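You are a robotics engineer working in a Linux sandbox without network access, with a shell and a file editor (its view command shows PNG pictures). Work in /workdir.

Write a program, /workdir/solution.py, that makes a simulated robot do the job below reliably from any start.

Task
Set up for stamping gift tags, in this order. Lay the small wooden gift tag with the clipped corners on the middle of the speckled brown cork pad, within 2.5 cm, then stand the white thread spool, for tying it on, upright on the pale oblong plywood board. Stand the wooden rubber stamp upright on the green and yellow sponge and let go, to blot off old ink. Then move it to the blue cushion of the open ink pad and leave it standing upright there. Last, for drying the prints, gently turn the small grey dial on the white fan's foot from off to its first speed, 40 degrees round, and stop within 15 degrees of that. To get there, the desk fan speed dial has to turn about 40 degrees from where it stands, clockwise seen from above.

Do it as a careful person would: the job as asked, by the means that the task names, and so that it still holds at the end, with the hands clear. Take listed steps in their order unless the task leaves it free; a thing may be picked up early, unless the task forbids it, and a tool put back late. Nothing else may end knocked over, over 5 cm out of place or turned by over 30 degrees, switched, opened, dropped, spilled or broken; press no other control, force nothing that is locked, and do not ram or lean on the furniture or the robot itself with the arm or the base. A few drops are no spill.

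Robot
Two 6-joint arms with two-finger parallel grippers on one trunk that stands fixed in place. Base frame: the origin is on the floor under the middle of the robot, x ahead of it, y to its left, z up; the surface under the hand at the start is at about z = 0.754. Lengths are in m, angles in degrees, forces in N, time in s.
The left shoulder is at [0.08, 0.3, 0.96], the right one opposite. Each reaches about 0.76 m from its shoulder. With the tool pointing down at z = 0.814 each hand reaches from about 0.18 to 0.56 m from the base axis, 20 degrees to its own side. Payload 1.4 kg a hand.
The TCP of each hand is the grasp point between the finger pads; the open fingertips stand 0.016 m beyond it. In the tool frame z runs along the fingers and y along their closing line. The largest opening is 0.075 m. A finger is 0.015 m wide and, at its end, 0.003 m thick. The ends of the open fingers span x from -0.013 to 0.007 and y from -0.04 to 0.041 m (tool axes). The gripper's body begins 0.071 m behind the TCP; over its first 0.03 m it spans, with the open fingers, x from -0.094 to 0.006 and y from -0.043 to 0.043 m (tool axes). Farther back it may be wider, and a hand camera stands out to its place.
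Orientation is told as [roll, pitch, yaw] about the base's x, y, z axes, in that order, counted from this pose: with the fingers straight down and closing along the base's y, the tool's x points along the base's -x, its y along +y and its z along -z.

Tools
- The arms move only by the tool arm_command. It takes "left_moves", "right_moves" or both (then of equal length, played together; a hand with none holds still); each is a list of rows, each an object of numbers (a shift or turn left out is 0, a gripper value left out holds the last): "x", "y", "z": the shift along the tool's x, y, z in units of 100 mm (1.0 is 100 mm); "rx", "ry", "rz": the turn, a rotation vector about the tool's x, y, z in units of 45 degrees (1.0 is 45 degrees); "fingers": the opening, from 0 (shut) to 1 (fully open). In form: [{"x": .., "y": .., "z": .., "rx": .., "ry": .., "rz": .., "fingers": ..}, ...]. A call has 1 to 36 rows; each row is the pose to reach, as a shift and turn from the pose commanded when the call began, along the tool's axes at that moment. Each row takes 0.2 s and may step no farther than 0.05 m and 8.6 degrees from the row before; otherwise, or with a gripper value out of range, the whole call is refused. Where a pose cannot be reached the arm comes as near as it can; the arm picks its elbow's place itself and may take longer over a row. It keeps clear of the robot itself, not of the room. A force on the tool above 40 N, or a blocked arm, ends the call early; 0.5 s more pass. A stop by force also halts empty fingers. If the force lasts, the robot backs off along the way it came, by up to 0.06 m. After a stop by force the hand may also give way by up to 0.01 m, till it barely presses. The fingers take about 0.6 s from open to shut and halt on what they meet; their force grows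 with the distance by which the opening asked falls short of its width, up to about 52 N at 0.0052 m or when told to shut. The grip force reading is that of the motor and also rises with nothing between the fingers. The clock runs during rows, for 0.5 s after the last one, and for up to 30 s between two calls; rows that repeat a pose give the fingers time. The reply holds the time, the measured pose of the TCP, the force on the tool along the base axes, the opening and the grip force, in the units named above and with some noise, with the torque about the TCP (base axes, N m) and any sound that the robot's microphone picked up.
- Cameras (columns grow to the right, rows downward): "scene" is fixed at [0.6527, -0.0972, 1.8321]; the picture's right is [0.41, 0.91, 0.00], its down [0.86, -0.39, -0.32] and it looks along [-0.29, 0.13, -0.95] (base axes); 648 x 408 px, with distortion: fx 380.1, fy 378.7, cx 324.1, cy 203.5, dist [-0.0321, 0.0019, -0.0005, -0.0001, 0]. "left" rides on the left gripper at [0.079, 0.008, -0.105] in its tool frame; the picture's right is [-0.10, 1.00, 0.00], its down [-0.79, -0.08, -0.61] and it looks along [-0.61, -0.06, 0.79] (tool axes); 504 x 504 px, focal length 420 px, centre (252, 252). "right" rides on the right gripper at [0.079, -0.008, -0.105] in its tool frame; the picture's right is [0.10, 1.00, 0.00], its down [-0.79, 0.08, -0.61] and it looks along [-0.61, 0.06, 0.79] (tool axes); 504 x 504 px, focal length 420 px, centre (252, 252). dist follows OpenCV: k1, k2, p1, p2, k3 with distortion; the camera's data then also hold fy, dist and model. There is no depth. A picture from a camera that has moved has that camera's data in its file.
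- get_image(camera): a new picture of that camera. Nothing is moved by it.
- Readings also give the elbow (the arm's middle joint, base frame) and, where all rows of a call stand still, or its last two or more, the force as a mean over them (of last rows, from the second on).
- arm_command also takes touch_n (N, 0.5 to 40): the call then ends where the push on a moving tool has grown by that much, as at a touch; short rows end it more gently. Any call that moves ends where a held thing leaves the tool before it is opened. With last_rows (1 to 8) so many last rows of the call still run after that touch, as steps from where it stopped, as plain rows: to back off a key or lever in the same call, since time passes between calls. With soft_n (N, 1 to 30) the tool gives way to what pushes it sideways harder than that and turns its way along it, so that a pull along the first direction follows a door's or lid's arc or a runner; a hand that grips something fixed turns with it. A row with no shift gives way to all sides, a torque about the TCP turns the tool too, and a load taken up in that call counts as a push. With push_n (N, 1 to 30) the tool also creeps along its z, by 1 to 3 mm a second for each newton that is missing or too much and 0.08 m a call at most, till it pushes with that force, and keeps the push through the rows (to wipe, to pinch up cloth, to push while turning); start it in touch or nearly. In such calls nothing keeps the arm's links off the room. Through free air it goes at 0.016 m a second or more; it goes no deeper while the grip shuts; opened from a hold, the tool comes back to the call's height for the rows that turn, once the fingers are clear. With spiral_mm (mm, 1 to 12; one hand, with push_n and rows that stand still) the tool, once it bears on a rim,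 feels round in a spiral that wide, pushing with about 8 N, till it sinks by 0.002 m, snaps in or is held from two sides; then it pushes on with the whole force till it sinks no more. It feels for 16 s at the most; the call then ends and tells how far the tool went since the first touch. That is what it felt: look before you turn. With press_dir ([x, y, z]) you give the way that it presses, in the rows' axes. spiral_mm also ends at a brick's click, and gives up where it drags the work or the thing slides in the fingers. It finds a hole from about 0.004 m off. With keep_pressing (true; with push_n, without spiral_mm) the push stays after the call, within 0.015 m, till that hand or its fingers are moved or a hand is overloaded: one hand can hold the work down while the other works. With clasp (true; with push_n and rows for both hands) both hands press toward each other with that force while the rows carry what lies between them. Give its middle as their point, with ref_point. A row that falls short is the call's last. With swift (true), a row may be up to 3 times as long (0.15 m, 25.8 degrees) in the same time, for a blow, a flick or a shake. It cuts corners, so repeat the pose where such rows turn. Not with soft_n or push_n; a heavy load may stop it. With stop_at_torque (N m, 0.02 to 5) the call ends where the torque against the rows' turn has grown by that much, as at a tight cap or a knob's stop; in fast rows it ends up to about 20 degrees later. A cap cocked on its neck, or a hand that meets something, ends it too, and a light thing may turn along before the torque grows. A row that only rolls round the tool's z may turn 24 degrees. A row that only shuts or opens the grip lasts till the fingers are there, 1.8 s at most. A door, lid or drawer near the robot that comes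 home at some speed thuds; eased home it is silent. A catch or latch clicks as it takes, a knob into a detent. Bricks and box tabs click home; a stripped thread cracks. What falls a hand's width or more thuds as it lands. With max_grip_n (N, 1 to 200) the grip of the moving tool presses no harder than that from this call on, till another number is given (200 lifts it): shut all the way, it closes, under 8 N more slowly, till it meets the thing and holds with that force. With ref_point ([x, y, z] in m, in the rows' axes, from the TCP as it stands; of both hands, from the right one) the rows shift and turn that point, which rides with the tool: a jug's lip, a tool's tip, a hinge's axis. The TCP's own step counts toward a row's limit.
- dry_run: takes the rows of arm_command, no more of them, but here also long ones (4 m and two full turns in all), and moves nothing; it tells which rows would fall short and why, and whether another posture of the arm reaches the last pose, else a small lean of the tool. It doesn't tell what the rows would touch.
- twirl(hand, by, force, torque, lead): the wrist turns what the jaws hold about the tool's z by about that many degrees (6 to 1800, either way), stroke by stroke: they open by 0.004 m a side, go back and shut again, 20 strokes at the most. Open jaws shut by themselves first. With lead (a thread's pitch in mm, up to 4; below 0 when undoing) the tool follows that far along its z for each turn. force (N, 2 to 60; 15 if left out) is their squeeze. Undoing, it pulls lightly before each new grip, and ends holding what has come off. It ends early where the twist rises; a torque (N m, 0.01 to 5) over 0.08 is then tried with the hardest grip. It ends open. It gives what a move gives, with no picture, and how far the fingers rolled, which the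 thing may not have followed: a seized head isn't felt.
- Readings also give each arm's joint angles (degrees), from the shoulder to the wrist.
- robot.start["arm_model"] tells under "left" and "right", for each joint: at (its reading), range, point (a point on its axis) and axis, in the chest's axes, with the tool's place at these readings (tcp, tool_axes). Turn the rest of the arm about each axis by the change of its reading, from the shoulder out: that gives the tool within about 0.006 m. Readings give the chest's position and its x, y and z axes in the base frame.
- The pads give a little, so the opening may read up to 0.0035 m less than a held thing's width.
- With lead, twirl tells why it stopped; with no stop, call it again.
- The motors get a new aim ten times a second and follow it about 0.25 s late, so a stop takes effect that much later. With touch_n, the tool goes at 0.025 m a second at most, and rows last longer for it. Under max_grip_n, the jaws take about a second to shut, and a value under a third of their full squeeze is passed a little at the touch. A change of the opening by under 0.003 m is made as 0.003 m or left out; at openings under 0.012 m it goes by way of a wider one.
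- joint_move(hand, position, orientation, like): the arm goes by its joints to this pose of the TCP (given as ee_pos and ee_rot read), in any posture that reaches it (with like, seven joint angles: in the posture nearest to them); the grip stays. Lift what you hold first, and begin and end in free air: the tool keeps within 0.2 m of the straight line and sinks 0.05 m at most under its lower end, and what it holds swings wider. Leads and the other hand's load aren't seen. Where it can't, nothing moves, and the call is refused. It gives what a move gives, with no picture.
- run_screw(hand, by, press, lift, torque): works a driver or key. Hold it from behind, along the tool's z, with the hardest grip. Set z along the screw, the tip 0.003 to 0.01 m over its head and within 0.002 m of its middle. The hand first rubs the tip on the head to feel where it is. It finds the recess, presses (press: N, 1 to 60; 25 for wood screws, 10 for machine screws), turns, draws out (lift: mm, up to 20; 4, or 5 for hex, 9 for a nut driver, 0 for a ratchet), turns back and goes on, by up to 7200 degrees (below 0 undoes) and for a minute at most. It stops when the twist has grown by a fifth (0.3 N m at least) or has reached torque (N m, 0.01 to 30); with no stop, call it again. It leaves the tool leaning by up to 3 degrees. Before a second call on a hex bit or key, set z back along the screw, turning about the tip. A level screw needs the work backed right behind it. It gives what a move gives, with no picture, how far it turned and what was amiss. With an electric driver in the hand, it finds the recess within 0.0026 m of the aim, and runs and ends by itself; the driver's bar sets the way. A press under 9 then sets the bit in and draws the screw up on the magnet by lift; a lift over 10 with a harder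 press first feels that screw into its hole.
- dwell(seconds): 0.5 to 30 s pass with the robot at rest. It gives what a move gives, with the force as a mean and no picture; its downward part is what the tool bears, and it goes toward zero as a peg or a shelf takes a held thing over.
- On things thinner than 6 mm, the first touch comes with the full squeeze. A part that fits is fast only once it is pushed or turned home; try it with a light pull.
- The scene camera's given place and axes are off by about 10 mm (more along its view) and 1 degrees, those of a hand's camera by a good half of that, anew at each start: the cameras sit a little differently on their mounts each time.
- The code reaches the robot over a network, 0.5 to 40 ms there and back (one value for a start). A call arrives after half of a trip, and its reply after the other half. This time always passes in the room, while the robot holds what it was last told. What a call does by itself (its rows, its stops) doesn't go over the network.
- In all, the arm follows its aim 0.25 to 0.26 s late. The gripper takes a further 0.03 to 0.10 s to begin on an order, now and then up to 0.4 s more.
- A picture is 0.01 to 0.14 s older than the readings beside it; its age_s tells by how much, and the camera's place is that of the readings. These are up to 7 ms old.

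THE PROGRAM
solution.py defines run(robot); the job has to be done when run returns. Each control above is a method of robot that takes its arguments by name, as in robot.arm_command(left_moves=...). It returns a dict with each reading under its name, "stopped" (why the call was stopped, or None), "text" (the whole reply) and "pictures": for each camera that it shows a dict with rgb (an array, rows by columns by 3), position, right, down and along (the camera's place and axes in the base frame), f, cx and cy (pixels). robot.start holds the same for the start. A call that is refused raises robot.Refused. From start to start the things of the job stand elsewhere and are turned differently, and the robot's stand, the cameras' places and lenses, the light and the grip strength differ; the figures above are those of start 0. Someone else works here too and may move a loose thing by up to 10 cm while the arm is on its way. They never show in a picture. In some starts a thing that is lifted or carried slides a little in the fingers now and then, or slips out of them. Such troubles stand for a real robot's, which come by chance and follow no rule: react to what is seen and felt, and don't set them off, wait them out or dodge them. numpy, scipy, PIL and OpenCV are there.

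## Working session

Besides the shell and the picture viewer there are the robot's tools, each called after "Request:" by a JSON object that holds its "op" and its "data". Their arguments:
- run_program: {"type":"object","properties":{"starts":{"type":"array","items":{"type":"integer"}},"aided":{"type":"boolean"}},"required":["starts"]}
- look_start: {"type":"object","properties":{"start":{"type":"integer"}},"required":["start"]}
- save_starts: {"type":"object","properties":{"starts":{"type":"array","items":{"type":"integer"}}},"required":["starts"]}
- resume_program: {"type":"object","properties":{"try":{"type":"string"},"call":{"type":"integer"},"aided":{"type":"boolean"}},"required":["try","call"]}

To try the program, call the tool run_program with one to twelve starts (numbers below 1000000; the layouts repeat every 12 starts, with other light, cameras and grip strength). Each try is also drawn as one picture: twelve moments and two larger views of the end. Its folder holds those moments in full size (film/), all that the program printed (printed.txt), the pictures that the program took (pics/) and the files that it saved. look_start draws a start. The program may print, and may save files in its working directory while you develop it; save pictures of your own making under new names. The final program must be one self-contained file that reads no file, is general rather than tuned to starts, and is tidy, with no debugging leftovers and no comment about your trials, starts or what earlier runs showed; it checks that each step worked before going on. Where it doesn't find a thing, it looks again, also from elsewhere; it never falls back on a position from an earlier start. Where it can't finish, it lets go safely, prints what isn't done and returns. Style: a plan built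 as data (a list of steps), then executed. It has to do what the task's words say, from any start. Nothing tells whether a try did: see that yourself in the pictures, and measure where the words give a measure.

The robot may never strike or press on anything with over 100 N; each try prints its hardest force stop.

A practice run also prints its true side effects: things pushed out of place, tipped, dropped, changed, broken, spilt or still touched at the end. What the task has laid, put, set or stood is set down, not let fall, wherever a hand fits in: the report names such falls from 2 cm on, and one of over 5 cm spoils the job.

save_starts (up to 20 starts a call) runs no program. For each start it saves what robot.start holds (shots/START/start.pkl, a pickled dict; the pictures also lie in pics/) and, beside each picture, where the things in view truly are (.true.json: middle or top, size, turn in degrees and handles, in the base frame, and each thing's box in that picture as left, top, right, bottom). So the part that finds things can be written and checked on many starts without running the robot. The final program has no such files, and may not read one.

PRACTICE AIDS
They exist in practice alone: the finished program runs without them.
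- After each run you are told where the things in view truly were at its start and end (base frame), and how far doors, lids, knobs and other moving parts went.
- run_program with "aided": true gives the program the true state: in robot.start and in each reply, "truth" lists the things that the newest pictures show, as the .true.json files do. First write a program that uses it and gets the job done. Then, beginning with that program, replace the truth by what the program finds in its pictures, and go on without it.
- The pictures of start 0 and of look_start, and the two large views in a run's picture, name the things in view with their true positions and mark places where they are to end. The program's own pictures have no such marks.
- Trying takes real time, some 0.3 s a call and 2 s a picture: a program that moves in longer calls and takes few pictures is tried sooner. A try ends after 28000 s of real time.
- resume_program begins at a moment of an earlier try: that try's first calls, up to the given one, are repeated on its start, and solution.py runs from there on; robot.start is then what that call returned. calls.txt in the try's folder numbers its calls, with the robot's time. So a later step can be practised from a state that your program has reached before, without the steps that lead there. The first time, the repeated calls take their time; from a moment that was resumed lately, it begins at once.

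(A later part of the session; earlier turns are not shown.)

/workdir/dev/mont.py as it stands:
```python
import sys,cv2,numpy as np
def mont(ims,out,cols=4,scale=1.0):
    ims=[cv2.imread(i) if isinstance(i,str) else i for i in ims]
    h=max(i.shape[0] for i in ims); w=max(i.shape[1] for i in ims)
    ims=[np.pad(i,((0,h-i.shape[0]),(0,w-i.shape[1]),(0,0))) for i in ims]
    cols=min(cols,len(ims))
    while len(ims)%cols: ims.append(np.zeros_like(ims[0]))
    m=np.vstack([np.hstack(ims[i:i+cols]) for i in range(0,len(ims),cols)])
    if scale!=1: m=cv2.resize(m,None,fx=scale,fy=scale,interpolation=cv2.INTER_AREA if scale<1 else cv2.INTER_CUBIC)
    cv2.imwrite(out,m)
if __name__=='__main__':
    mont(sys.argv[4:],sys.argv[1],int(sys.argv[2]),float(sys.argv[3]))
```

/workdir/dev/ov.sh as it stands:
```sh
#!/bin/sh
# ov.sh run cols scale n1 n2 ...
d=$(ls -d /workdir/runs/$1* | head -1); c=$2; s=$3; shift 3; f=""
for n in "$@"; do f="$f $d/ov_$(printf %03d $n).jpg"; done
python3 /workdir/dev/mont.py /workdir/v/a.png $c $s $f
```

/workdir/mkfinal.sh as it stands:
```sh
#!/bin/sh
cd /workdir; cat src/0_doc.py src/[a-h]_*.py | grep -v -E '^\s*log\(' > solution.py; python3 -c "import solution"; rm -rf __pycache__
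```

View /workdir/runs/037_start118/film.png

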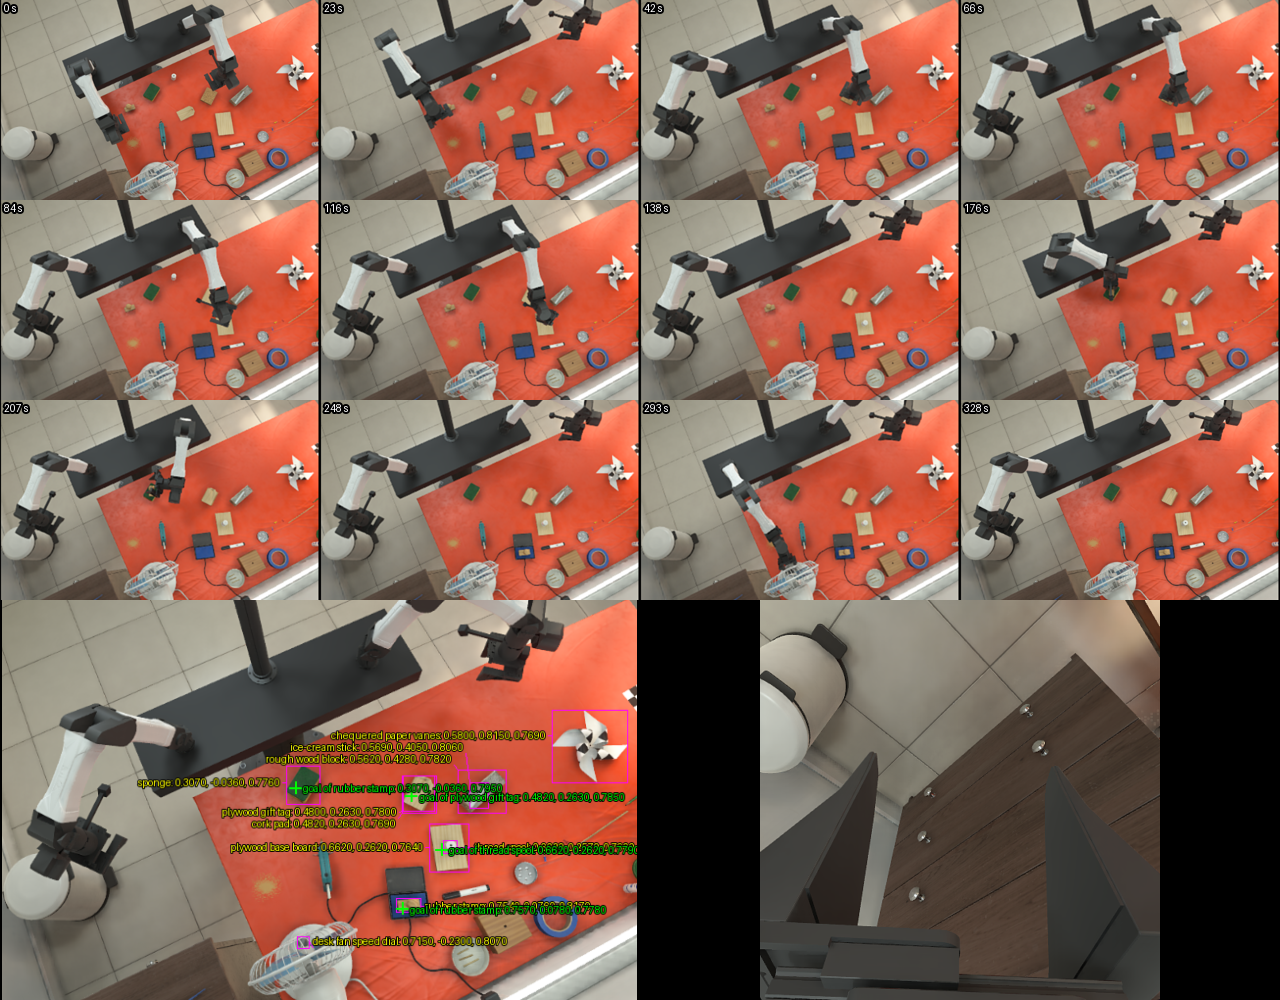

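Request:
{"op": "run_program", "data": {"starts": [120,123,124,126,128,129], "aided": true}}

```text
start 120: the program ran to its end; ended at 324 s after 196 calls; force stops 0; side effects: none; picture: runs/038_start120/film.png
truly, at the start (base frame, m): plywood gift tag middle [0.442, 0.158, 0.762], turned -90.0 degrees; cork pad middle [0.407, 0.273, 0.769], turned -99.0 degrees; thread spool middle [0.267, 0.217, 0.781], turned -157.0 degrees; plywood base board middle [0.637, 0.373, 0.764], turned 75.0 degrees; rubber stamp middle [0.269, -0.205, 0.799], turned -136.0 degrees; sponge middle [0.279, -0.114, 0.776]; ink top [0.705, 0.174, 0.774], turned 117.0 degrees; desk fan speed dial middle [0.665, -0.18, 0.807], turned to 0.0 degrees (shut 0.0, open 120.0); ice-cream stick middle [0.519, 0.455, 0.806], turned -65.0 degrees; rough wood block middle [0.512, 0.478, 0.782], turned -77.0 degrees; hot glue gun middle [0.515, -0.054, 0.81], turned 142.0 degrees; ink pad middle [0.673, 0.158, 0.768], turned 117.0 degrees; desk fan vanes middle [0.693, -0.18, 1.025], turned to 0.0 degrees (shut 0.0, open 180.0); desk fan middle [0.735, -0.18, 0.959], turned -90.0 degrees; marker pen middle [0.745, 0.29, 0.769], turned -104.0 degrees; art brush middle [0.68, -0.56, 0.865], turned -80.0 degrees
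truly, at the end (base frame, m): plywood gift tag middle [0.399, 0.278, 0.78], turned -98.0 degrees; cork pad middle [0.401, 0.274, 0.769], turned -98.0 degrees; thread spool middle [0.632, 0.371, 0.79], turned -31.0 degrees; plywood base board middle [0.637, 0.373, 0.764], turned 75.0 degrees; rubber stamp middle [0.7, 0.173, 0.813], turned -63.0 degrees; sponge middle [0.276, -0.112, 0.776]; ink top [0.707, 0.174, 0.774], turned 117.0 degrees; desk fan speed dial middle [0.665, -0.18, 0.807], turned to 43.4 degrees (shut 0.0, open 120.0); rough wood block middle [0.512, 0.478, 0.782], turned -77.0 degrees; ice-cream stick middle [0.519, 0.455, 0.806], turned -65.0 degrees; art brush middle [0.68, -0.56, 0.865], turned -80.0 degrees
truly, parts that move: desk fan speed dial turns from 0 (shut) to 120 (open) degrees: 0 at the start, 0 to 43.4 on the way, 43.4 at the end; desk fan vanes turns from 0 (shut) to 180 (open) degrees: 0 at the start, 0 to 32565.9 on the way, 32565.9 at the end; glue gun trigger slides from 0 (shut) to 12 (open) mm: -0 at the start, -0 to -0 on the way, -0 at the end; glue gun switch slides from 0 (shut) to 8 (open) mm: 0 at the start, 0 to 0 on the way, 0 at the end
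Done: put the gift tag on the cork pad.
Done: put the thread spool on the plywood board.
Done: put the rubber stamp on the sponge.
Done: put the rubber stamp on the ink cushion.
Done: turn the speed dial by 40 degrees.

start 123: the program ran to its end; ended at 335 s after 203 calls; force stops 0; side effects: none; picture: runs/038_start123/film.png
truly, at the start (base frame, m): plywood gift tag middle [0.411, 0.097, 0.762], turned -90.0 degrees; cork pad middle [0.45, 0.293, 0.769], turned 51.0 degrees; thread spool middle [0.355, 0.298, 0.781], turned -55.0 degrees; plywood base board middle [0.636, 0.356, 0.764], turned 86.0 degrees; rubber stamp middle [0.338, -0.234, 0.799], turned -175.0 degrees; sponge middle [0.236, -0.067, 0.776]; ink top [0.55, 0.124, 0.774], turned -91.0 degrees; desk fan speed dial middle [0.665, -0.18, 0.807], turned to 0.0 degrees (shut 0.0, open 120.0); ice-cream stick middle [0.519, 0.455, 0.806], turned -65.0 degrees; rough wood block middle [0.512, 0.478, 0.782], turned -77.0 degrees; ink pad middle [0.586, 0.123, 0.768], turned -91.0 degrees; hot glue gun middle [0.515, -0.054, 0.81], turned 142.0 degrees; desk fan vanes middle [0.693, -0.18, 1.025], turned to 0.0 degrees (shut 0.0, open 180.0); desk fan middle [0.735, -0.18, 0.959], turned -90.0 degrees; marker pen middle [0.745, 0.29, 0.769], turned -104.0 degrees; art brush middle [0.68, -0.56, 0.865], turned -80.0 degrees
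truly, at the end (base frame, m): plywood gift tag middle [0.533, 0.247, 0.78], turned 53.0 degrees; cork pad middle [0.531, 0.248, 0.769], turned 54.0 degrees; thread spool middle [0.639, 0.356, 0.79], turned 21.0 degrees; plywood base board middle [0.636, 0.356, 0.764], turned 86.0 degrees; rubber stamp middle [0.552, 0.125, 0.813], turned 87.0 degrees; sponge middle [0.236, -0.067, 0.776]; ink top [0.55, 0.124, 0.774], turned -91.0 degrees; desk fan speed dial middle [0.665, -0.18, 0.807], turned to 42.7 degrees (shut 0.0, open 120.0); rough wood block middle [0.512, 0.478, 0.782], turned -77.0 degrees; ice-cream stick middle [0.519, 0.455, 0.806], turned -65.0 degrees; art brush middle [0.68, -0.56, 0.865], turned -80.0 degrees
truly, parts that move: desk fan speed dial turns from 0 (shut) to 120 (open) degrees: 0 at the start, 0 to 42.7 on the way, 42.7 at the end; desk fan vanes turns from 0 (shut) to 180 (open) degrees: 0 at the start, 0 to 38632.3 on the way, 38632.3 at the end; glue gun trigger slides from 0 (shut) to 12 (open) mm: -0 at the start, -0 to -0 on the way, -0 at the end; glue gun switch slides from 0 (shut) to 8 (open) mm: 0 at the start, 0 to 0 on the way, 0 at the end
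Done: put the gift tag on the cork pad.
Done: put the thread spool on the plywood board.
Done: put the rubber stamp on the sponge.
Done: put the rubber stamp on the ink cushion.
Done: turn the speed dial by 40 degrees.

start 124: the program ran to its end; ended at 381 s after 223 calls; force stops 0; side effects: none; picture: runs/038_start124/film.png
truly, at the start (base frame, m): plywood gift tag middle [0.454, 0.106, 0.762], turned -90.0 degrees; cork pad middle [0.391, 0.315, 0.769], turned 136.0 degrees; thread spool middle [0.288, 0.291, 0.781], turned -99.0 degrees; plywood base board middle [0.57, 0.273, 0.764], turned -92.0 degrees; rubber stamp middle [0.436, -0.181, 0.799], turned -20.0 degrees; sponge middle [0.322, 0.03, 0.776]; ink top [0.564, 0.14, 0.774], turned -90.0 degrees; desk fan speed dial middle [0.665, -0.18, 0.807], turned to 0.0 degrees (shut 0.0, open 120.0); ice-cream stick middle [0.519, 0.455, 0.806], turned -65.0 degrees; rough wood block middle [0.512, 0.478, 0.782], turned -77.0 degrees; ink pad middle [0.6, 0.14, 0.768], turned -90.0 degrees; hot glue gun middle [0.515, -0.054, 0.81], turned 142.0 degrees; desk fan vanes middle [0.693, -0.18, 1.025], turned to 0.0 degrees (shut 0.0, open 180.0); desk fan middle [0.735, -0.18, 0.959], turned -90.0 degrees; marker pen middle [0.745, 0.29, 0.769], turned -104.0 degrees; art brush middle [0.68, -0.56, 0.865], turned -80.0 degrees
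truly, at the end (base frame, m): plywood gift tag middle [0.391, 0.316, 0.78], turned -43.0 degrees; cork pad middle [0.394, 0.318, 0.769], turned 136.0 degrees; thread spool middle [0.572, 0.274, 0.79], turned -100.0 degrees; plywood base board middle [0.57, 0.273, 0.764], turned -92.0 degrees; rubber stamp middle [0.565, 0.139, 0.813], turned -91.0 degrees; sponge middle [0.319, 0.03, 0.776]; ink top [0.564, 0.14, 0.774], turned -90.0 degrees; desk fan speed dial middle [0.665, -0.18, 0.807], turned to 43.3 degrees (shut 0.0, open 120.0); ice-cream stick middle [0.519, 0.455, 0.806], turned -65.0 degrees; rough wood block middle [0.512, 0.478, 0.782], turned -77.0 degrees; art brush middle [0.68, -0.56, 0.865], turned -80.0 degrees
truly, parts that move: desk fan speed dial turns from 0 (shut) to 120 (open) degrees: 0 at the start, 0 to 43.3 on the way, 43.3 at the end; desk fan vanes turns from 0 (shut) to 180 (open) degrees: 0 at the start, 0 to 36281.7 on the way, 36281.7 at the end; glue gun trigger slides from 0 (shut) to 12 (open) mm: -0 at the start, -0 to -0 on the way, -0 at the end; glue gun switch slides from 0 (shut) to 8 (open) mm: 0 at the start, 0 to 0 on the way, 0 at the end; chequered pinwheel hub turns from 0 (shut) to 360 (open) degrees: 0 at the start, 0 to 0 on the way, 0 at the end
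Done: put the gift tag on the cork pad.
Done: put the thread spool on the plywood board.
Setback: the rubber stamp doesn't show from close by.
Done: put the rubber stamp on the sponge.
Done: put the rubber stamp on the ink cushion.
Done: turn the speed dial by 40 degrees.

start 126: the program ran to its end; ended at 352 s after 210 calls; force stops 0; side effects: none; picture: runs/038_start126/film.png
truly, at the start (base frame, m): plywood gift tag middle [0.406, 0.052, 0.762], turned -90.0 degrees; cork pad middle [0.417, 0.272, 0.769], turned -149.0 degrees; thread spool middle [0.375, 0.179, 0.781], turned 91.0 degrees; plywood base board middle [0.63, 0.251, 0.764], turned 92.0 degrees; rubber stamp middle [0.31, -0.153, 0.799], turned 66.0 degrees; sponge middle [0.26, -0.01, 0.776]; ink top [0.558, 0.031, 0.774], turned -8.0 degrees; desk fan speed dial middle [0.665, -0.23, 0.807], turned to 0.0 degrees (shut 0.0, open 120.0); ice-cream stick middle [0.519, 0.405, 0.806], turned -65.0 degrees; drawing pin middle [0.516, 0.44, 0.81], turned -70.0 degrees; rough wood block middle [0.512, 0.428, 0.782], turned -77.0 degrees; hot glue gun middle [0.515, -0.104, 0.81], turned 142.0 degrees; glue gun trigger middle [0.521, -0.108, 0.799], slid to -0.0 (shut 0.0, open 0.012); ink pad middle [0.563, 0.067, 0.768], turned -8.0 degrees; desk fan vanes middle [0.693, -0.23, 1.025], turned to 0.0 degrees (shut 0.0, open 180.0); desk fan middle [0.735, -0.23, 0.959], turned -90.0 degrees
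truly, at the end (base frame, m): plywood gift tag middle [0.416, 0.275, 0.78], turned 30.0 degrees; cork pad middle [0.417, 0.276, 0.769], turned -150.0 degrees; thread spool middle [0.631, 0.25, 0.79], turned 11.0 degrees; plywood base board middle [0.63, 0.251, 0.764], turned 92.0 degrees; rubber stamp middle [0.557, 0.029, 0.813], turned -4.0 degrees; sponge middle [0.259, -0.01, 0.776]; ink top [0.559, 0.03, 0.774], turned -7.0 degrees; desk fan speed dial middle [0.665, -0.23, 0.807], turned to 42.7 degrees (shut 0.0, open 120.0); rough wood block middle [0.512, 0.428, 0.782], turned -77.0 degrees; ice-cream stick middle [0.519, 0.405, 0.806], turned -65.0 degrees; chequered paper vanes middle [0.53, 0.815, 0.769], its own corners [[0.421, 0.866, 0.765], [0.479, 0.706, 0.764], [0.536, 0.812, 0.765], [0.581, 0.924, 0.764]], 79% lying open; art brush middle [0.68, -0.61, 0.865], turned -80.0 degrees
truly, parts that move: desk fan speed dial turns from 0 (shut) to 120 (open) degrees: 0 at the start, 0 to 42.7 on the way, 42.7 at the end; glue gun trigger slides from 0 (shut) to 12 (open) mm: -0 at the start, -0 to -0 on the way, -0 at the end; desk fan vanes turns from 0 (shut) to 180 (open) degrees: 0 at the start, 0 to 32768.1 on the way, 32768.1 at the end; glue gun switch slides from 0 (shut) to 8 (open) mm: 0 at the start, 0 to 0 on the way, 0 at the end
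Done: put the gift tag on the cork pad.
Done: put the thread spool on the plywood board.
Done: put the rubber stamp on the sponge.
Done: put the rubber stamp on the ink cushion.
Done: turn the speed dial by 40 degrees.

start 128: the program ran to its end; ended at 321 s after 200 calls; force stops 0; side effects: none; picture: runs/038_start128/film.png
truly, at the start (base frame, m): plywood gift tag middle [0.431, 0.106, 0.762], turned -90.0 degrees; cork pad middle [0.418, 0.305, 0.769], turned 157.0 degrees; thread spool middle [0.365, 0.138, 0.781], turned 77.0 degrees; plywood base board middle [0.561, 0.315, 0.764], turned -179.0 degrees; rubber stamp middle [0.417, -0.249, 0.799], turned -57.0 degrees; sponge middle [0.237, -0.028, 0.776]; ink top [0.585, 0.157, 0.774], turned -111.0 degrees; desk fan speed dial middle [0.665, -0.18, 0.807], turned to 0.0 degrees (shut 0.0, open 120.0); rough wood block middle [0.512, 0.478, 0.782], turned -77.0 degrees; ink pad middle [0.619, 0.144, 0.768], turned -111.0 degrees; hot glue gun middle [0.515, -0.054, 0.81], turned 142.0 degrees; desk fan vanes middle [0.693, -0.18, 1.025], turned to 0.0 degrees (shut 0.0, open 180.0); desk fan middle [0.735, -0.18, 0.959], turned -90.0 degrees; marker pen middle [0.745, 0.29, 0.769], turned -104.0 degrees; art brush middle [0.68, -0.56, 0.865], turned -80.0 degrees; pin tin middle [0.775, 0.47, 0.768], turned -90.0 degrees
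truly, at the end (base frame, m): plywood gift tag middle [0.421, 0.308, 0.78], turned -22.0 degrees; cork pad middle [0.42, 0.31, 0.769], turned 157.0 degrees; thread spool middle [0.563, 0.316, 0.79], turned 108.0 degrees; plywood base board middle [0.561, 0.315, 0.764], turned -179.0 degrees; rubber stamp middle [0.585, 0.156, 0.813], turned -111.0 degrees; sponge middle [0.237, -0.028, 0.776]; ink top [0.585, 0.157, 0.774], turned -111.0 degrees; desk fan speed dial middle [0.665, -0.18, 0.807], turned to 42.9 degrees (shut 0.0, open 120.0); rough wood block middle [0.512, 0.478, 0.782], turned -77.0 degrees; ice-cream stick middle [0.519, 0.455, 0.806], turned -65.0 degrees; art brush middle [0.68, -0.56, 0.865], turned -80.0 degrees
truly, parts that move: desk fan speed dial turns from 0 (shut) to 120 (open) degrees: 0 at the start, 0 to 42.9 on the way, 42.9 at the end; desk fan vanes turns from 0 (shut) to 180 (open) degrees: 0 at the start, 0 to 35725.7 on the way, 35725.7 at the end; glue gun trigger slides from 0 (shut) to 12 (open) mm: -0 at the start, -0 to -0 on the way, -0 at the end; glue gun switch slides from 0 (shut) to 8 (open) mm: 0 at the start, 0 to 0 on the way, 0 at the end
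Done: put the gift tag on the cork pad.
Done: put the thread spool on the plywood board.
Done: put the rubber stamp on the sponge.
Done: put the rubber stamp on the ink cushion.
Done: turn the speed dial by 40 degrees.

start 129: the program ran to its end; ended at 310 s after 196 calls; force stops 0; side effects: none; picture: runs/038_start129/film.png
truly, at the start (base frame, m): plywood gift tag middle [0.476, 0.137, 0.762], turned -90.0 degrees; cork pad middle [0.446, 0.32, 0.769], turned -85.0 degrees; thread spool middle [0.369, 0.186, 0.781], turned 32.0 degrees; plywood base board middle [0.584, 0.295, 0.764], turned 141.0 degrees; rubber stamp middle [0.294, -0.066, 0.799], turned 173.0 degrees; sponge middle [0.289, 0.031, 0.776]; ink top [0.599, 0.108, 0.775], turned -75.0 degrees; desk fan speed dial middle [0.665, -0.18, 0.807], turned to 0.0 degrees (shut 0.0, open 120.0); rough wood block middle [0.512, 0.478, 0.782], turned -77.0 degrees; hot glue gun middle [0.515, -0.054, 0.81], turned 142.0 degrees; ink pad middle [0.634, 0.117, 0.771], turned -75.0 degrees; desk fan vanes middle [0.693, -0.18, 1.025], turned to 0.0 degrees (shut 0.0, open 180.0); desk fan middle [0.735, -0.18, 0.959], turned -90.0 degrees; marker pen middle [0.745, 0.29, 0.769], turned -104.0 degrees; art brush middle [0.68, -0.56, 0.865], turned -80.0 degrees; pin tin middle [0.775, 0.47, 0.768], turned -90.0 degrees
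truly, at the end (base frame, m): plywood gift tag middle [0.447, 0.322, 0.78], turned -85.0 degrees; cork pad middle [0.454, 0.321, 0.769], turned -85.0 degrees; thread spool middle [0.585, 0.296, 0.79], turned -117.0 degrees; plywood base board middle [0.584, 0.295, 0.764], turned 141.0 degrees; rubber stamp middle [0.601, 0.109, 0.815], turned -74.0 degrees; sponge middle [0.289, 0.031, 0.776]; ink top [0.6, 0.107, 0.775], turned -75.0 degrees; desk fan speed dial middle [0.665, -0.18, 0.807], turned to 42.6 degrees (shut 0.0, open 120.0); ice-cream stick middle [0.519, 0.455, 0.806], turned -65.0 degrees; rough wood block middle [0.512, 0.478, 0.782], turned -77.0 degrees; art brush middle [0.68, -0.56, 0.865], turned -80.0 degrees
truly, parts that move: desk fan speed dial turns from 0 (shut) to 120 (open) degrees: 0 at the start, 0 to 42.6 on the way, 42.6 at the end; desk fan vanes turns from 0 (shut) to 180 (open) degrees: 0 at the start, 0 to 34284.9 on the way, 34284.9 at the end; glue gun switch slides from 0 (shut) to 8 (open) mm: 0 at the start, 0 to 0 on the way, 0 at the end; glue gun trigger slides from 0 (shut) to 12 (open) mm: -0 at the start, -0 to -0 on the way, -0 at the end
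Done: put the gift tag on the cork pad.
Done: put the thread spool on the plywood board.
Done: put the rubber stamp on the sponge.
Done: put the rubber stamp on the ink cushion.
Done: turn the speed dial by 40 degrees.
```

```bash
cd /workdir && cat dev/mv.py | head -30; echo; python3 dev/mv.py 038_start123; python3 dev/mv.py 038_start124; grep -n -B28 -A10 "Setback" runs/038_start124/trace.txt | cut -c1-190
```

```text
import pickle,sys,glob,numpy as np
for r in sys.argv[1:]:
  for d in sorted(glob.glob(f'/workdir/runs/{r}*')):
    try: st,V=pickle.load(open(d+'/log.pkl','rb'))
    except Exception: continue
    last={}; out=[]
    for v in V:
        for n,t in v['truth'].items():
            if n in ('plywood gift tag','thread spool','rubber stamp','ink') or 'centre' not in t: continue
            c=np.array(t['centre'])
            if n in last and np.linalg.norm(c-last[n][1])>0.0035: out.append(f"{n} {last[n][0]}->{v['n']} {((c-last[n][1])*1000).round()}")
            last[n]=(v['n'],c)
    print(d.split('/')[-1],*out,sep=' | ')

038_start123 | cork pad 20->22 [ 80. -44.   0.]
038_start124 | cork pad 44->53 [3. 3. 0.] | drawing pin 88->90 [259. -36. -40.] | drawing pin 90->93 [-259.   36.   40.]
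40-[49 9s] put (0.384,0.320,0.793 az-44 t10) err [-1.3 -0.2  2.5] 0.1deg f [-0.1 -0.2  2.8] gap 0.0591
41-[53 10s] left (0.377,0.323,0.857 az-47 t11)  cushion:-6,2 pad*:-6,1 tag*:-6,1
42-[53 10s] holds put the gift tag on the cork pad [0.0009 0.0035 0.019 ] 0.9999906972109195 0.00645620690002633
43-Done: put the gift tag on the cork pad.
44-[53 11s] choose 0.0 left put (0.566,0.279,0.802 az-112 t-5)
45-[56 11s] left (0.551,0.322,0.856 az-73 t20)  cushion:-6,2 board*:-6,2
46-[58 12s] left (0.283,0.288,0.851 az-101 t1)  spool*:-6,1
47-[58 12s] holds put the thread spool on the plywood board [ 0.0083  0.2821 -0.0003] 0.9999853447073638 0.251451341592709
48-[58 12s] choose 0.0 left put (0.565,0.279,0.802 az-112 t-5)
49-[60 13s] left (0.286,0.296,0.829 az-110 t-5)  spool*:-6,1
50-[61 13s] take (0.284,0.296,0.793 az-110 t-5) err [ 0.6 -0.7  0.8] 0.6deg f [-0.6  0.4  2.1] gap 0.075
51-[62 13s] shut (0.284,0.296,0.793 az-110 t-5) err [-0.3 -0.8  0.4] 0.7deg f [-1.2  0.3  1.5] gap 0.0258
52-[64 13s] left (0.281,0.296,0.825 az-111 t-5)  HELD true-pred [ 5. -1.  2.] tilt 1 yaw 81
53-[64 13s] glance 0.88 0.72
54-[67 13s] left (0.525,0.278,0.837 az-112 t-5)  board*:-6,3 HELD true-pred [ 4. -3.  2.] tilt 0 yaw 81
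55-[69 14s] left (0.564,0.277,0.834 az-112 t-5)  board*:-6,3 HELD true-pred [ 5. -3.  2.] tilt 0 yaw 81
56-[73 14s] touch [5. 3.] [-0.2  0.1 -0.5] [ 0.2 -0.1]
57-[74 14s] touch [3. 3.] [1.5 0.1 0.7] [ 3.1 -0.2]
58-[74 14s] put (0.565,0.279,0.802 az-112 t-5) err [ 3.1 -0.2  3. ] 0.8deg f [1.5 0.1 0.7] gap 0.0258
59-[79 14s] left (0.559,0.263,0.855 az-103 t-10)  cushion:-6,2 board*:-6,3 spool*:-6,3
60-[79 14s] holds put the thread spool on the plywood board [ 0.0008 -0.0024  0.0087] 0.9999144244506959 -0.02861356978144519
61-Done: put the thread spool on the plywood board.
62-[79 16s] choose 0.13 left put (0.312,0.031,0.854 az0 t0)
63-[82 17s] left (0.316,0.031,0.863 az4 t-0)  sponge*:-5,1
64-[85 17s] left (0.505,0.431,0.897 az-83 t-10)  spool:-6,2 MISSED-stamp
65-[88 18s] left (0.466,0.466,0.926 az-33 t10)  MISSED-stamp
66-[90 20s] left (0.455,0.445,0.924 az-2 t10)  spool:-6,2 MISSED-stamp
67-[93 21s] left (0.504,0.435,0.865 az-62 t-0)  board:-6,2 spool:-6,2 MISSED-stamp
68:Setback: the rubber stamp doesn't show from close by.
69-[95 24s] seek rubber stamp 90 0.53 0.54 0.0
70-[95 24s] seek rubber stamp 0.0 0.53 0.56 0.0
71-[95 24s] seek rubber stamp 110 0.5 0.68 0.0
72-[95 24s] scene   sponge*:-5,1 cushion*:-6,2 board*:-5,2 pad*:-7,0 tag*:-7,0 spool*:-5,2 MISSED-stamp-gone foot
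73-[97 24s] seek rubber stamp 0.0 0.66 0.75 0.0
74-[97 25s] left (0.360,0.097,0.951 az-34 t37)  stamp*:0,-2 foot
75-[97 27s] choose 1.4 right put (0.319,0.028,0.853 az120 t0)
76-[102 27s] right (0.318,0.029,0.863 az123 t-1)  sponge*:-6,1
77-[105 28s] right (0.422,-0.163,0.932 az-63 t-0)  stamp*:-2,-7
78-[105 28s] holds put the rubber stamp on the sponge [-0.186   0.1657  0.0008] 0.9999438397046326 0.16920230118367036
```

```bash
cd /workdir && head -24 runs/038_start124/trace.txt | cut -c1-200; ls runs/038_start124/ov_* | head -30 | xargs -n1 basename | tr '\n' ' '; sh dev/ov.sh 038_start124 2 1 3 95 85 97
```

```text
[3 0s] seek sponge 0.0 0.67 1.0 0.0
[3 1s] seek ink cushion 0.0 0.78 0.97 0.0
[3 1s] seek plywood board 0.0 0.79 1.0 0.0
[3 1s] seek cork pad 0.0 0.76 0.96 0.0
[3 1s] seek gift tag 0.0 0.62 0.98 0.0
[3 2s] seek thread spool 0.0 0.73 0.97 0.0
[3 2s] seek thread spool 0.0 0.49 0.46 0.0
[3 4s] seek rubber stamp 0.0 0.54 0.72 0.0
[3 4s] seek rubber stamp 0.0 0.54 0.58 0.0
[3 4s] seek rubber stamp 110 0.5 0.68 0.0
[3 4s] scene   sponge*:22,-4 cushion*:21,-3 board*:24,-2 pad*:23,-3 tag*:23,-3 spool*:21,-6 stamp*:96,616
[5 4s] right (0.263,-0.160,0.949 az35 t-1)  tag:8,-5 MISSED-foot-gone
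[7 5s] right (0.277,-0.064,0.949 az49 t14)  sponge:-4,-5 board:-3,-5 tag:-4,-5 MISSED-foot-gone
[9 5s] right (0.344,-0.074,0.948 az39 t38)  cushion:-6,-8 board:-3,-7 tag:-4,-6 MISSED-foot-gone
[11 5s] seek fan's foot 0.0 0.59 0.84 0.0
[11 5s] right (0.419,-0.251,0.952 az8 t38)  foot*:0,-6
[14 6s] left (0.295,0.240,0.954 az-16 t-2)  cushion:-5,-3 spool:-4,-2
[16 6s] left (0.261,0.044,0.949 az-52 t15) 
[18 6s] left (0.382,0.226,0.950 az-13 t15)  cushion:-5,0 board:-5,1 tag:-4,1
[20 7s] left (0.416,0.268,0.945 az-5 t37)  cushion:-6,2 board:-6,2
[20 7s] choose 0.27 left put (0.382,0.320,0.793 az-43 t10)
[22 7s] left (0.383,0.324,0.839 az-47 t11)  cushion:-4,1 pad*:-4,1
[25 8s] left (0.450,0.123,0.837 az-87 t10)  tag*:-5,2
[25 8s] holds put the gift tag on the cork pad [-0.19    0.1086  0.0009] 0.9999996467974288 0.20123326554745818
ov_003.jpg ov_005.jpg ov_007.jpg ov_009.jpg ov_011.jpg ov_014.jpg ov_016.jpg ov_018.jpg ov_020.jpg ov_022.jpg ov_025.jpg ov_030.jpg ov_039.jpg ov_041.jpg ov_044.jpg ov_053.jpg ov_056.jpg ov_058.jpg ov_060.jpg ov_064.jpg ov_067.jpg ov_069.jpg ov_079.jpg ov_082.jpg ov_085.jpg ov_088.jpg ov_090.jpg ov_093.jpg ov_095.jpg ov_097.jpg 
```

View /workdir/v/a.png

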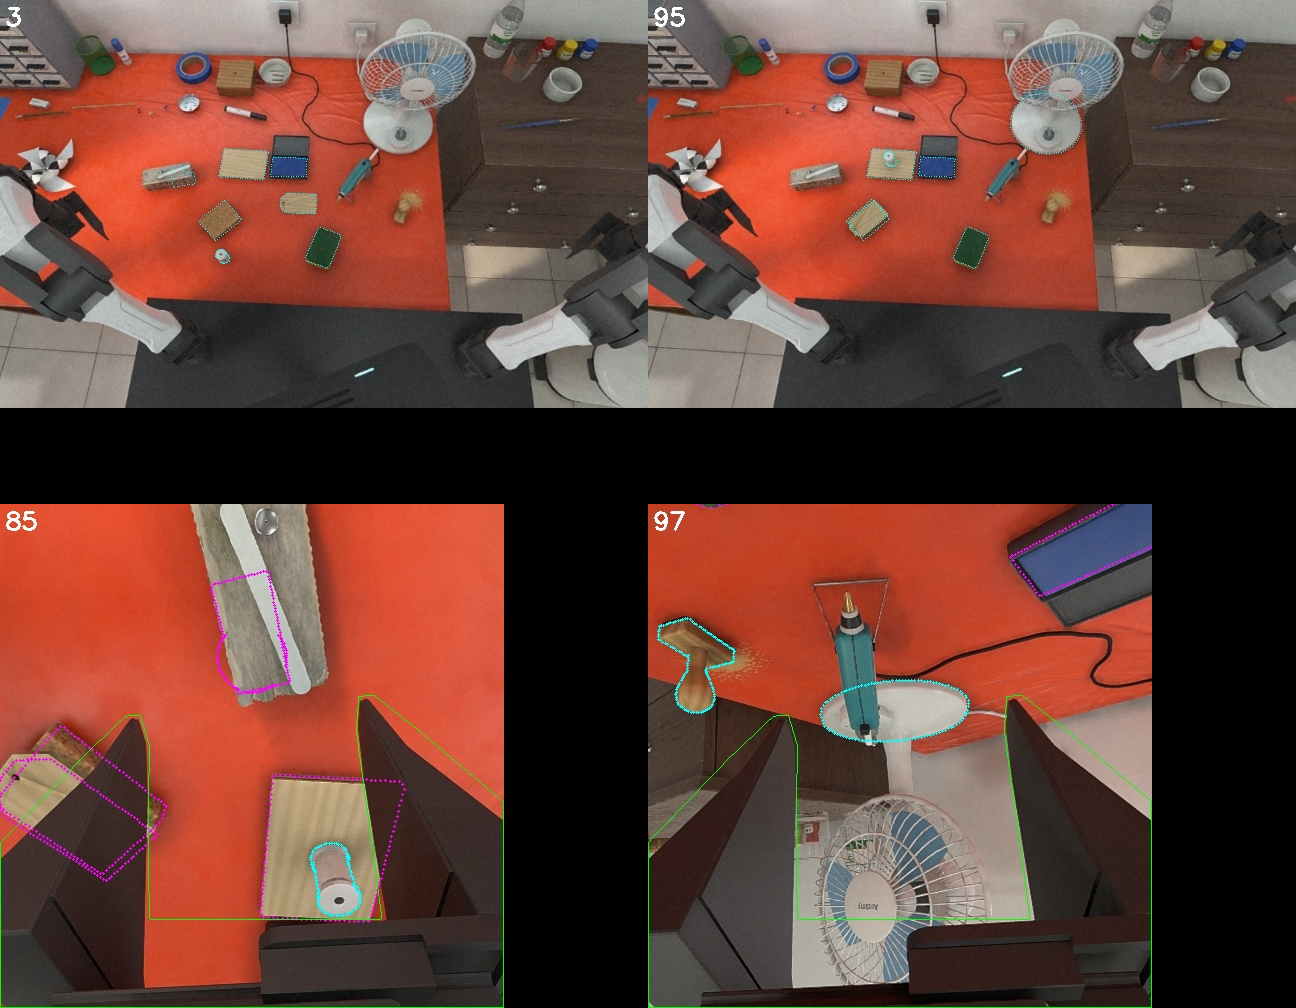

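```bash
cd /workdir && cp -r src dev/src_bak_038 && sh mkfinal.sh && wc -l solution.py && grep -n "log(" solution.py; awk 'length>120' solution.py; grep -n -i -E "truth|open\(|pickle|imwrite|start [0-9]|trial|debug" solution.py; python3 -m pyflakes solution.py 2>&1 | head; md5sum solution.py; head -16 solution.py; tail -14 solution.py
```

```text
1507 solution.py
python3.13: No module named pyflakes
b25421cb9b9db46b4f52d994e2afc340  solution.py
"""Sets the table up for stamping gift tags.

PLAN lists the steps. Each one is carried out in the same way: look, act, look again to check, and start over
after a setback. Things are found by their colour and outline; one filter holds where they are together with how
far each arm and camera differs from its readings, so the hands are steered by what their own cameras see.
"""
from dataclasses import dataclass, field

import cv2
import numpy as np
from scipy import ndimage
from scipy.spatial.transform import Rotation

DEG = np.pi / 180
UP = np.array([0.0, 0.0, 1.0])

        lasting = {step.thing: step for step in plan if isinstance(step, Carry)}
        return [step for step in lasting.values() if step.thing not in seen or not self.holds(step)]


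def run(robot):
    job = Job(robot)
    job.attempt(job.eyes.survey)
    undone = job.execute(PLAN)
    if not undone:
        job.attempt(lambda: undone.extend(job.execute(job.lapsed(PLAN))))
    job.attempt(job.let_go)
    job.attempt(lambda: job.eyes.use(None))
    for step in undone:
        print(f"Not done: {step}.")
```

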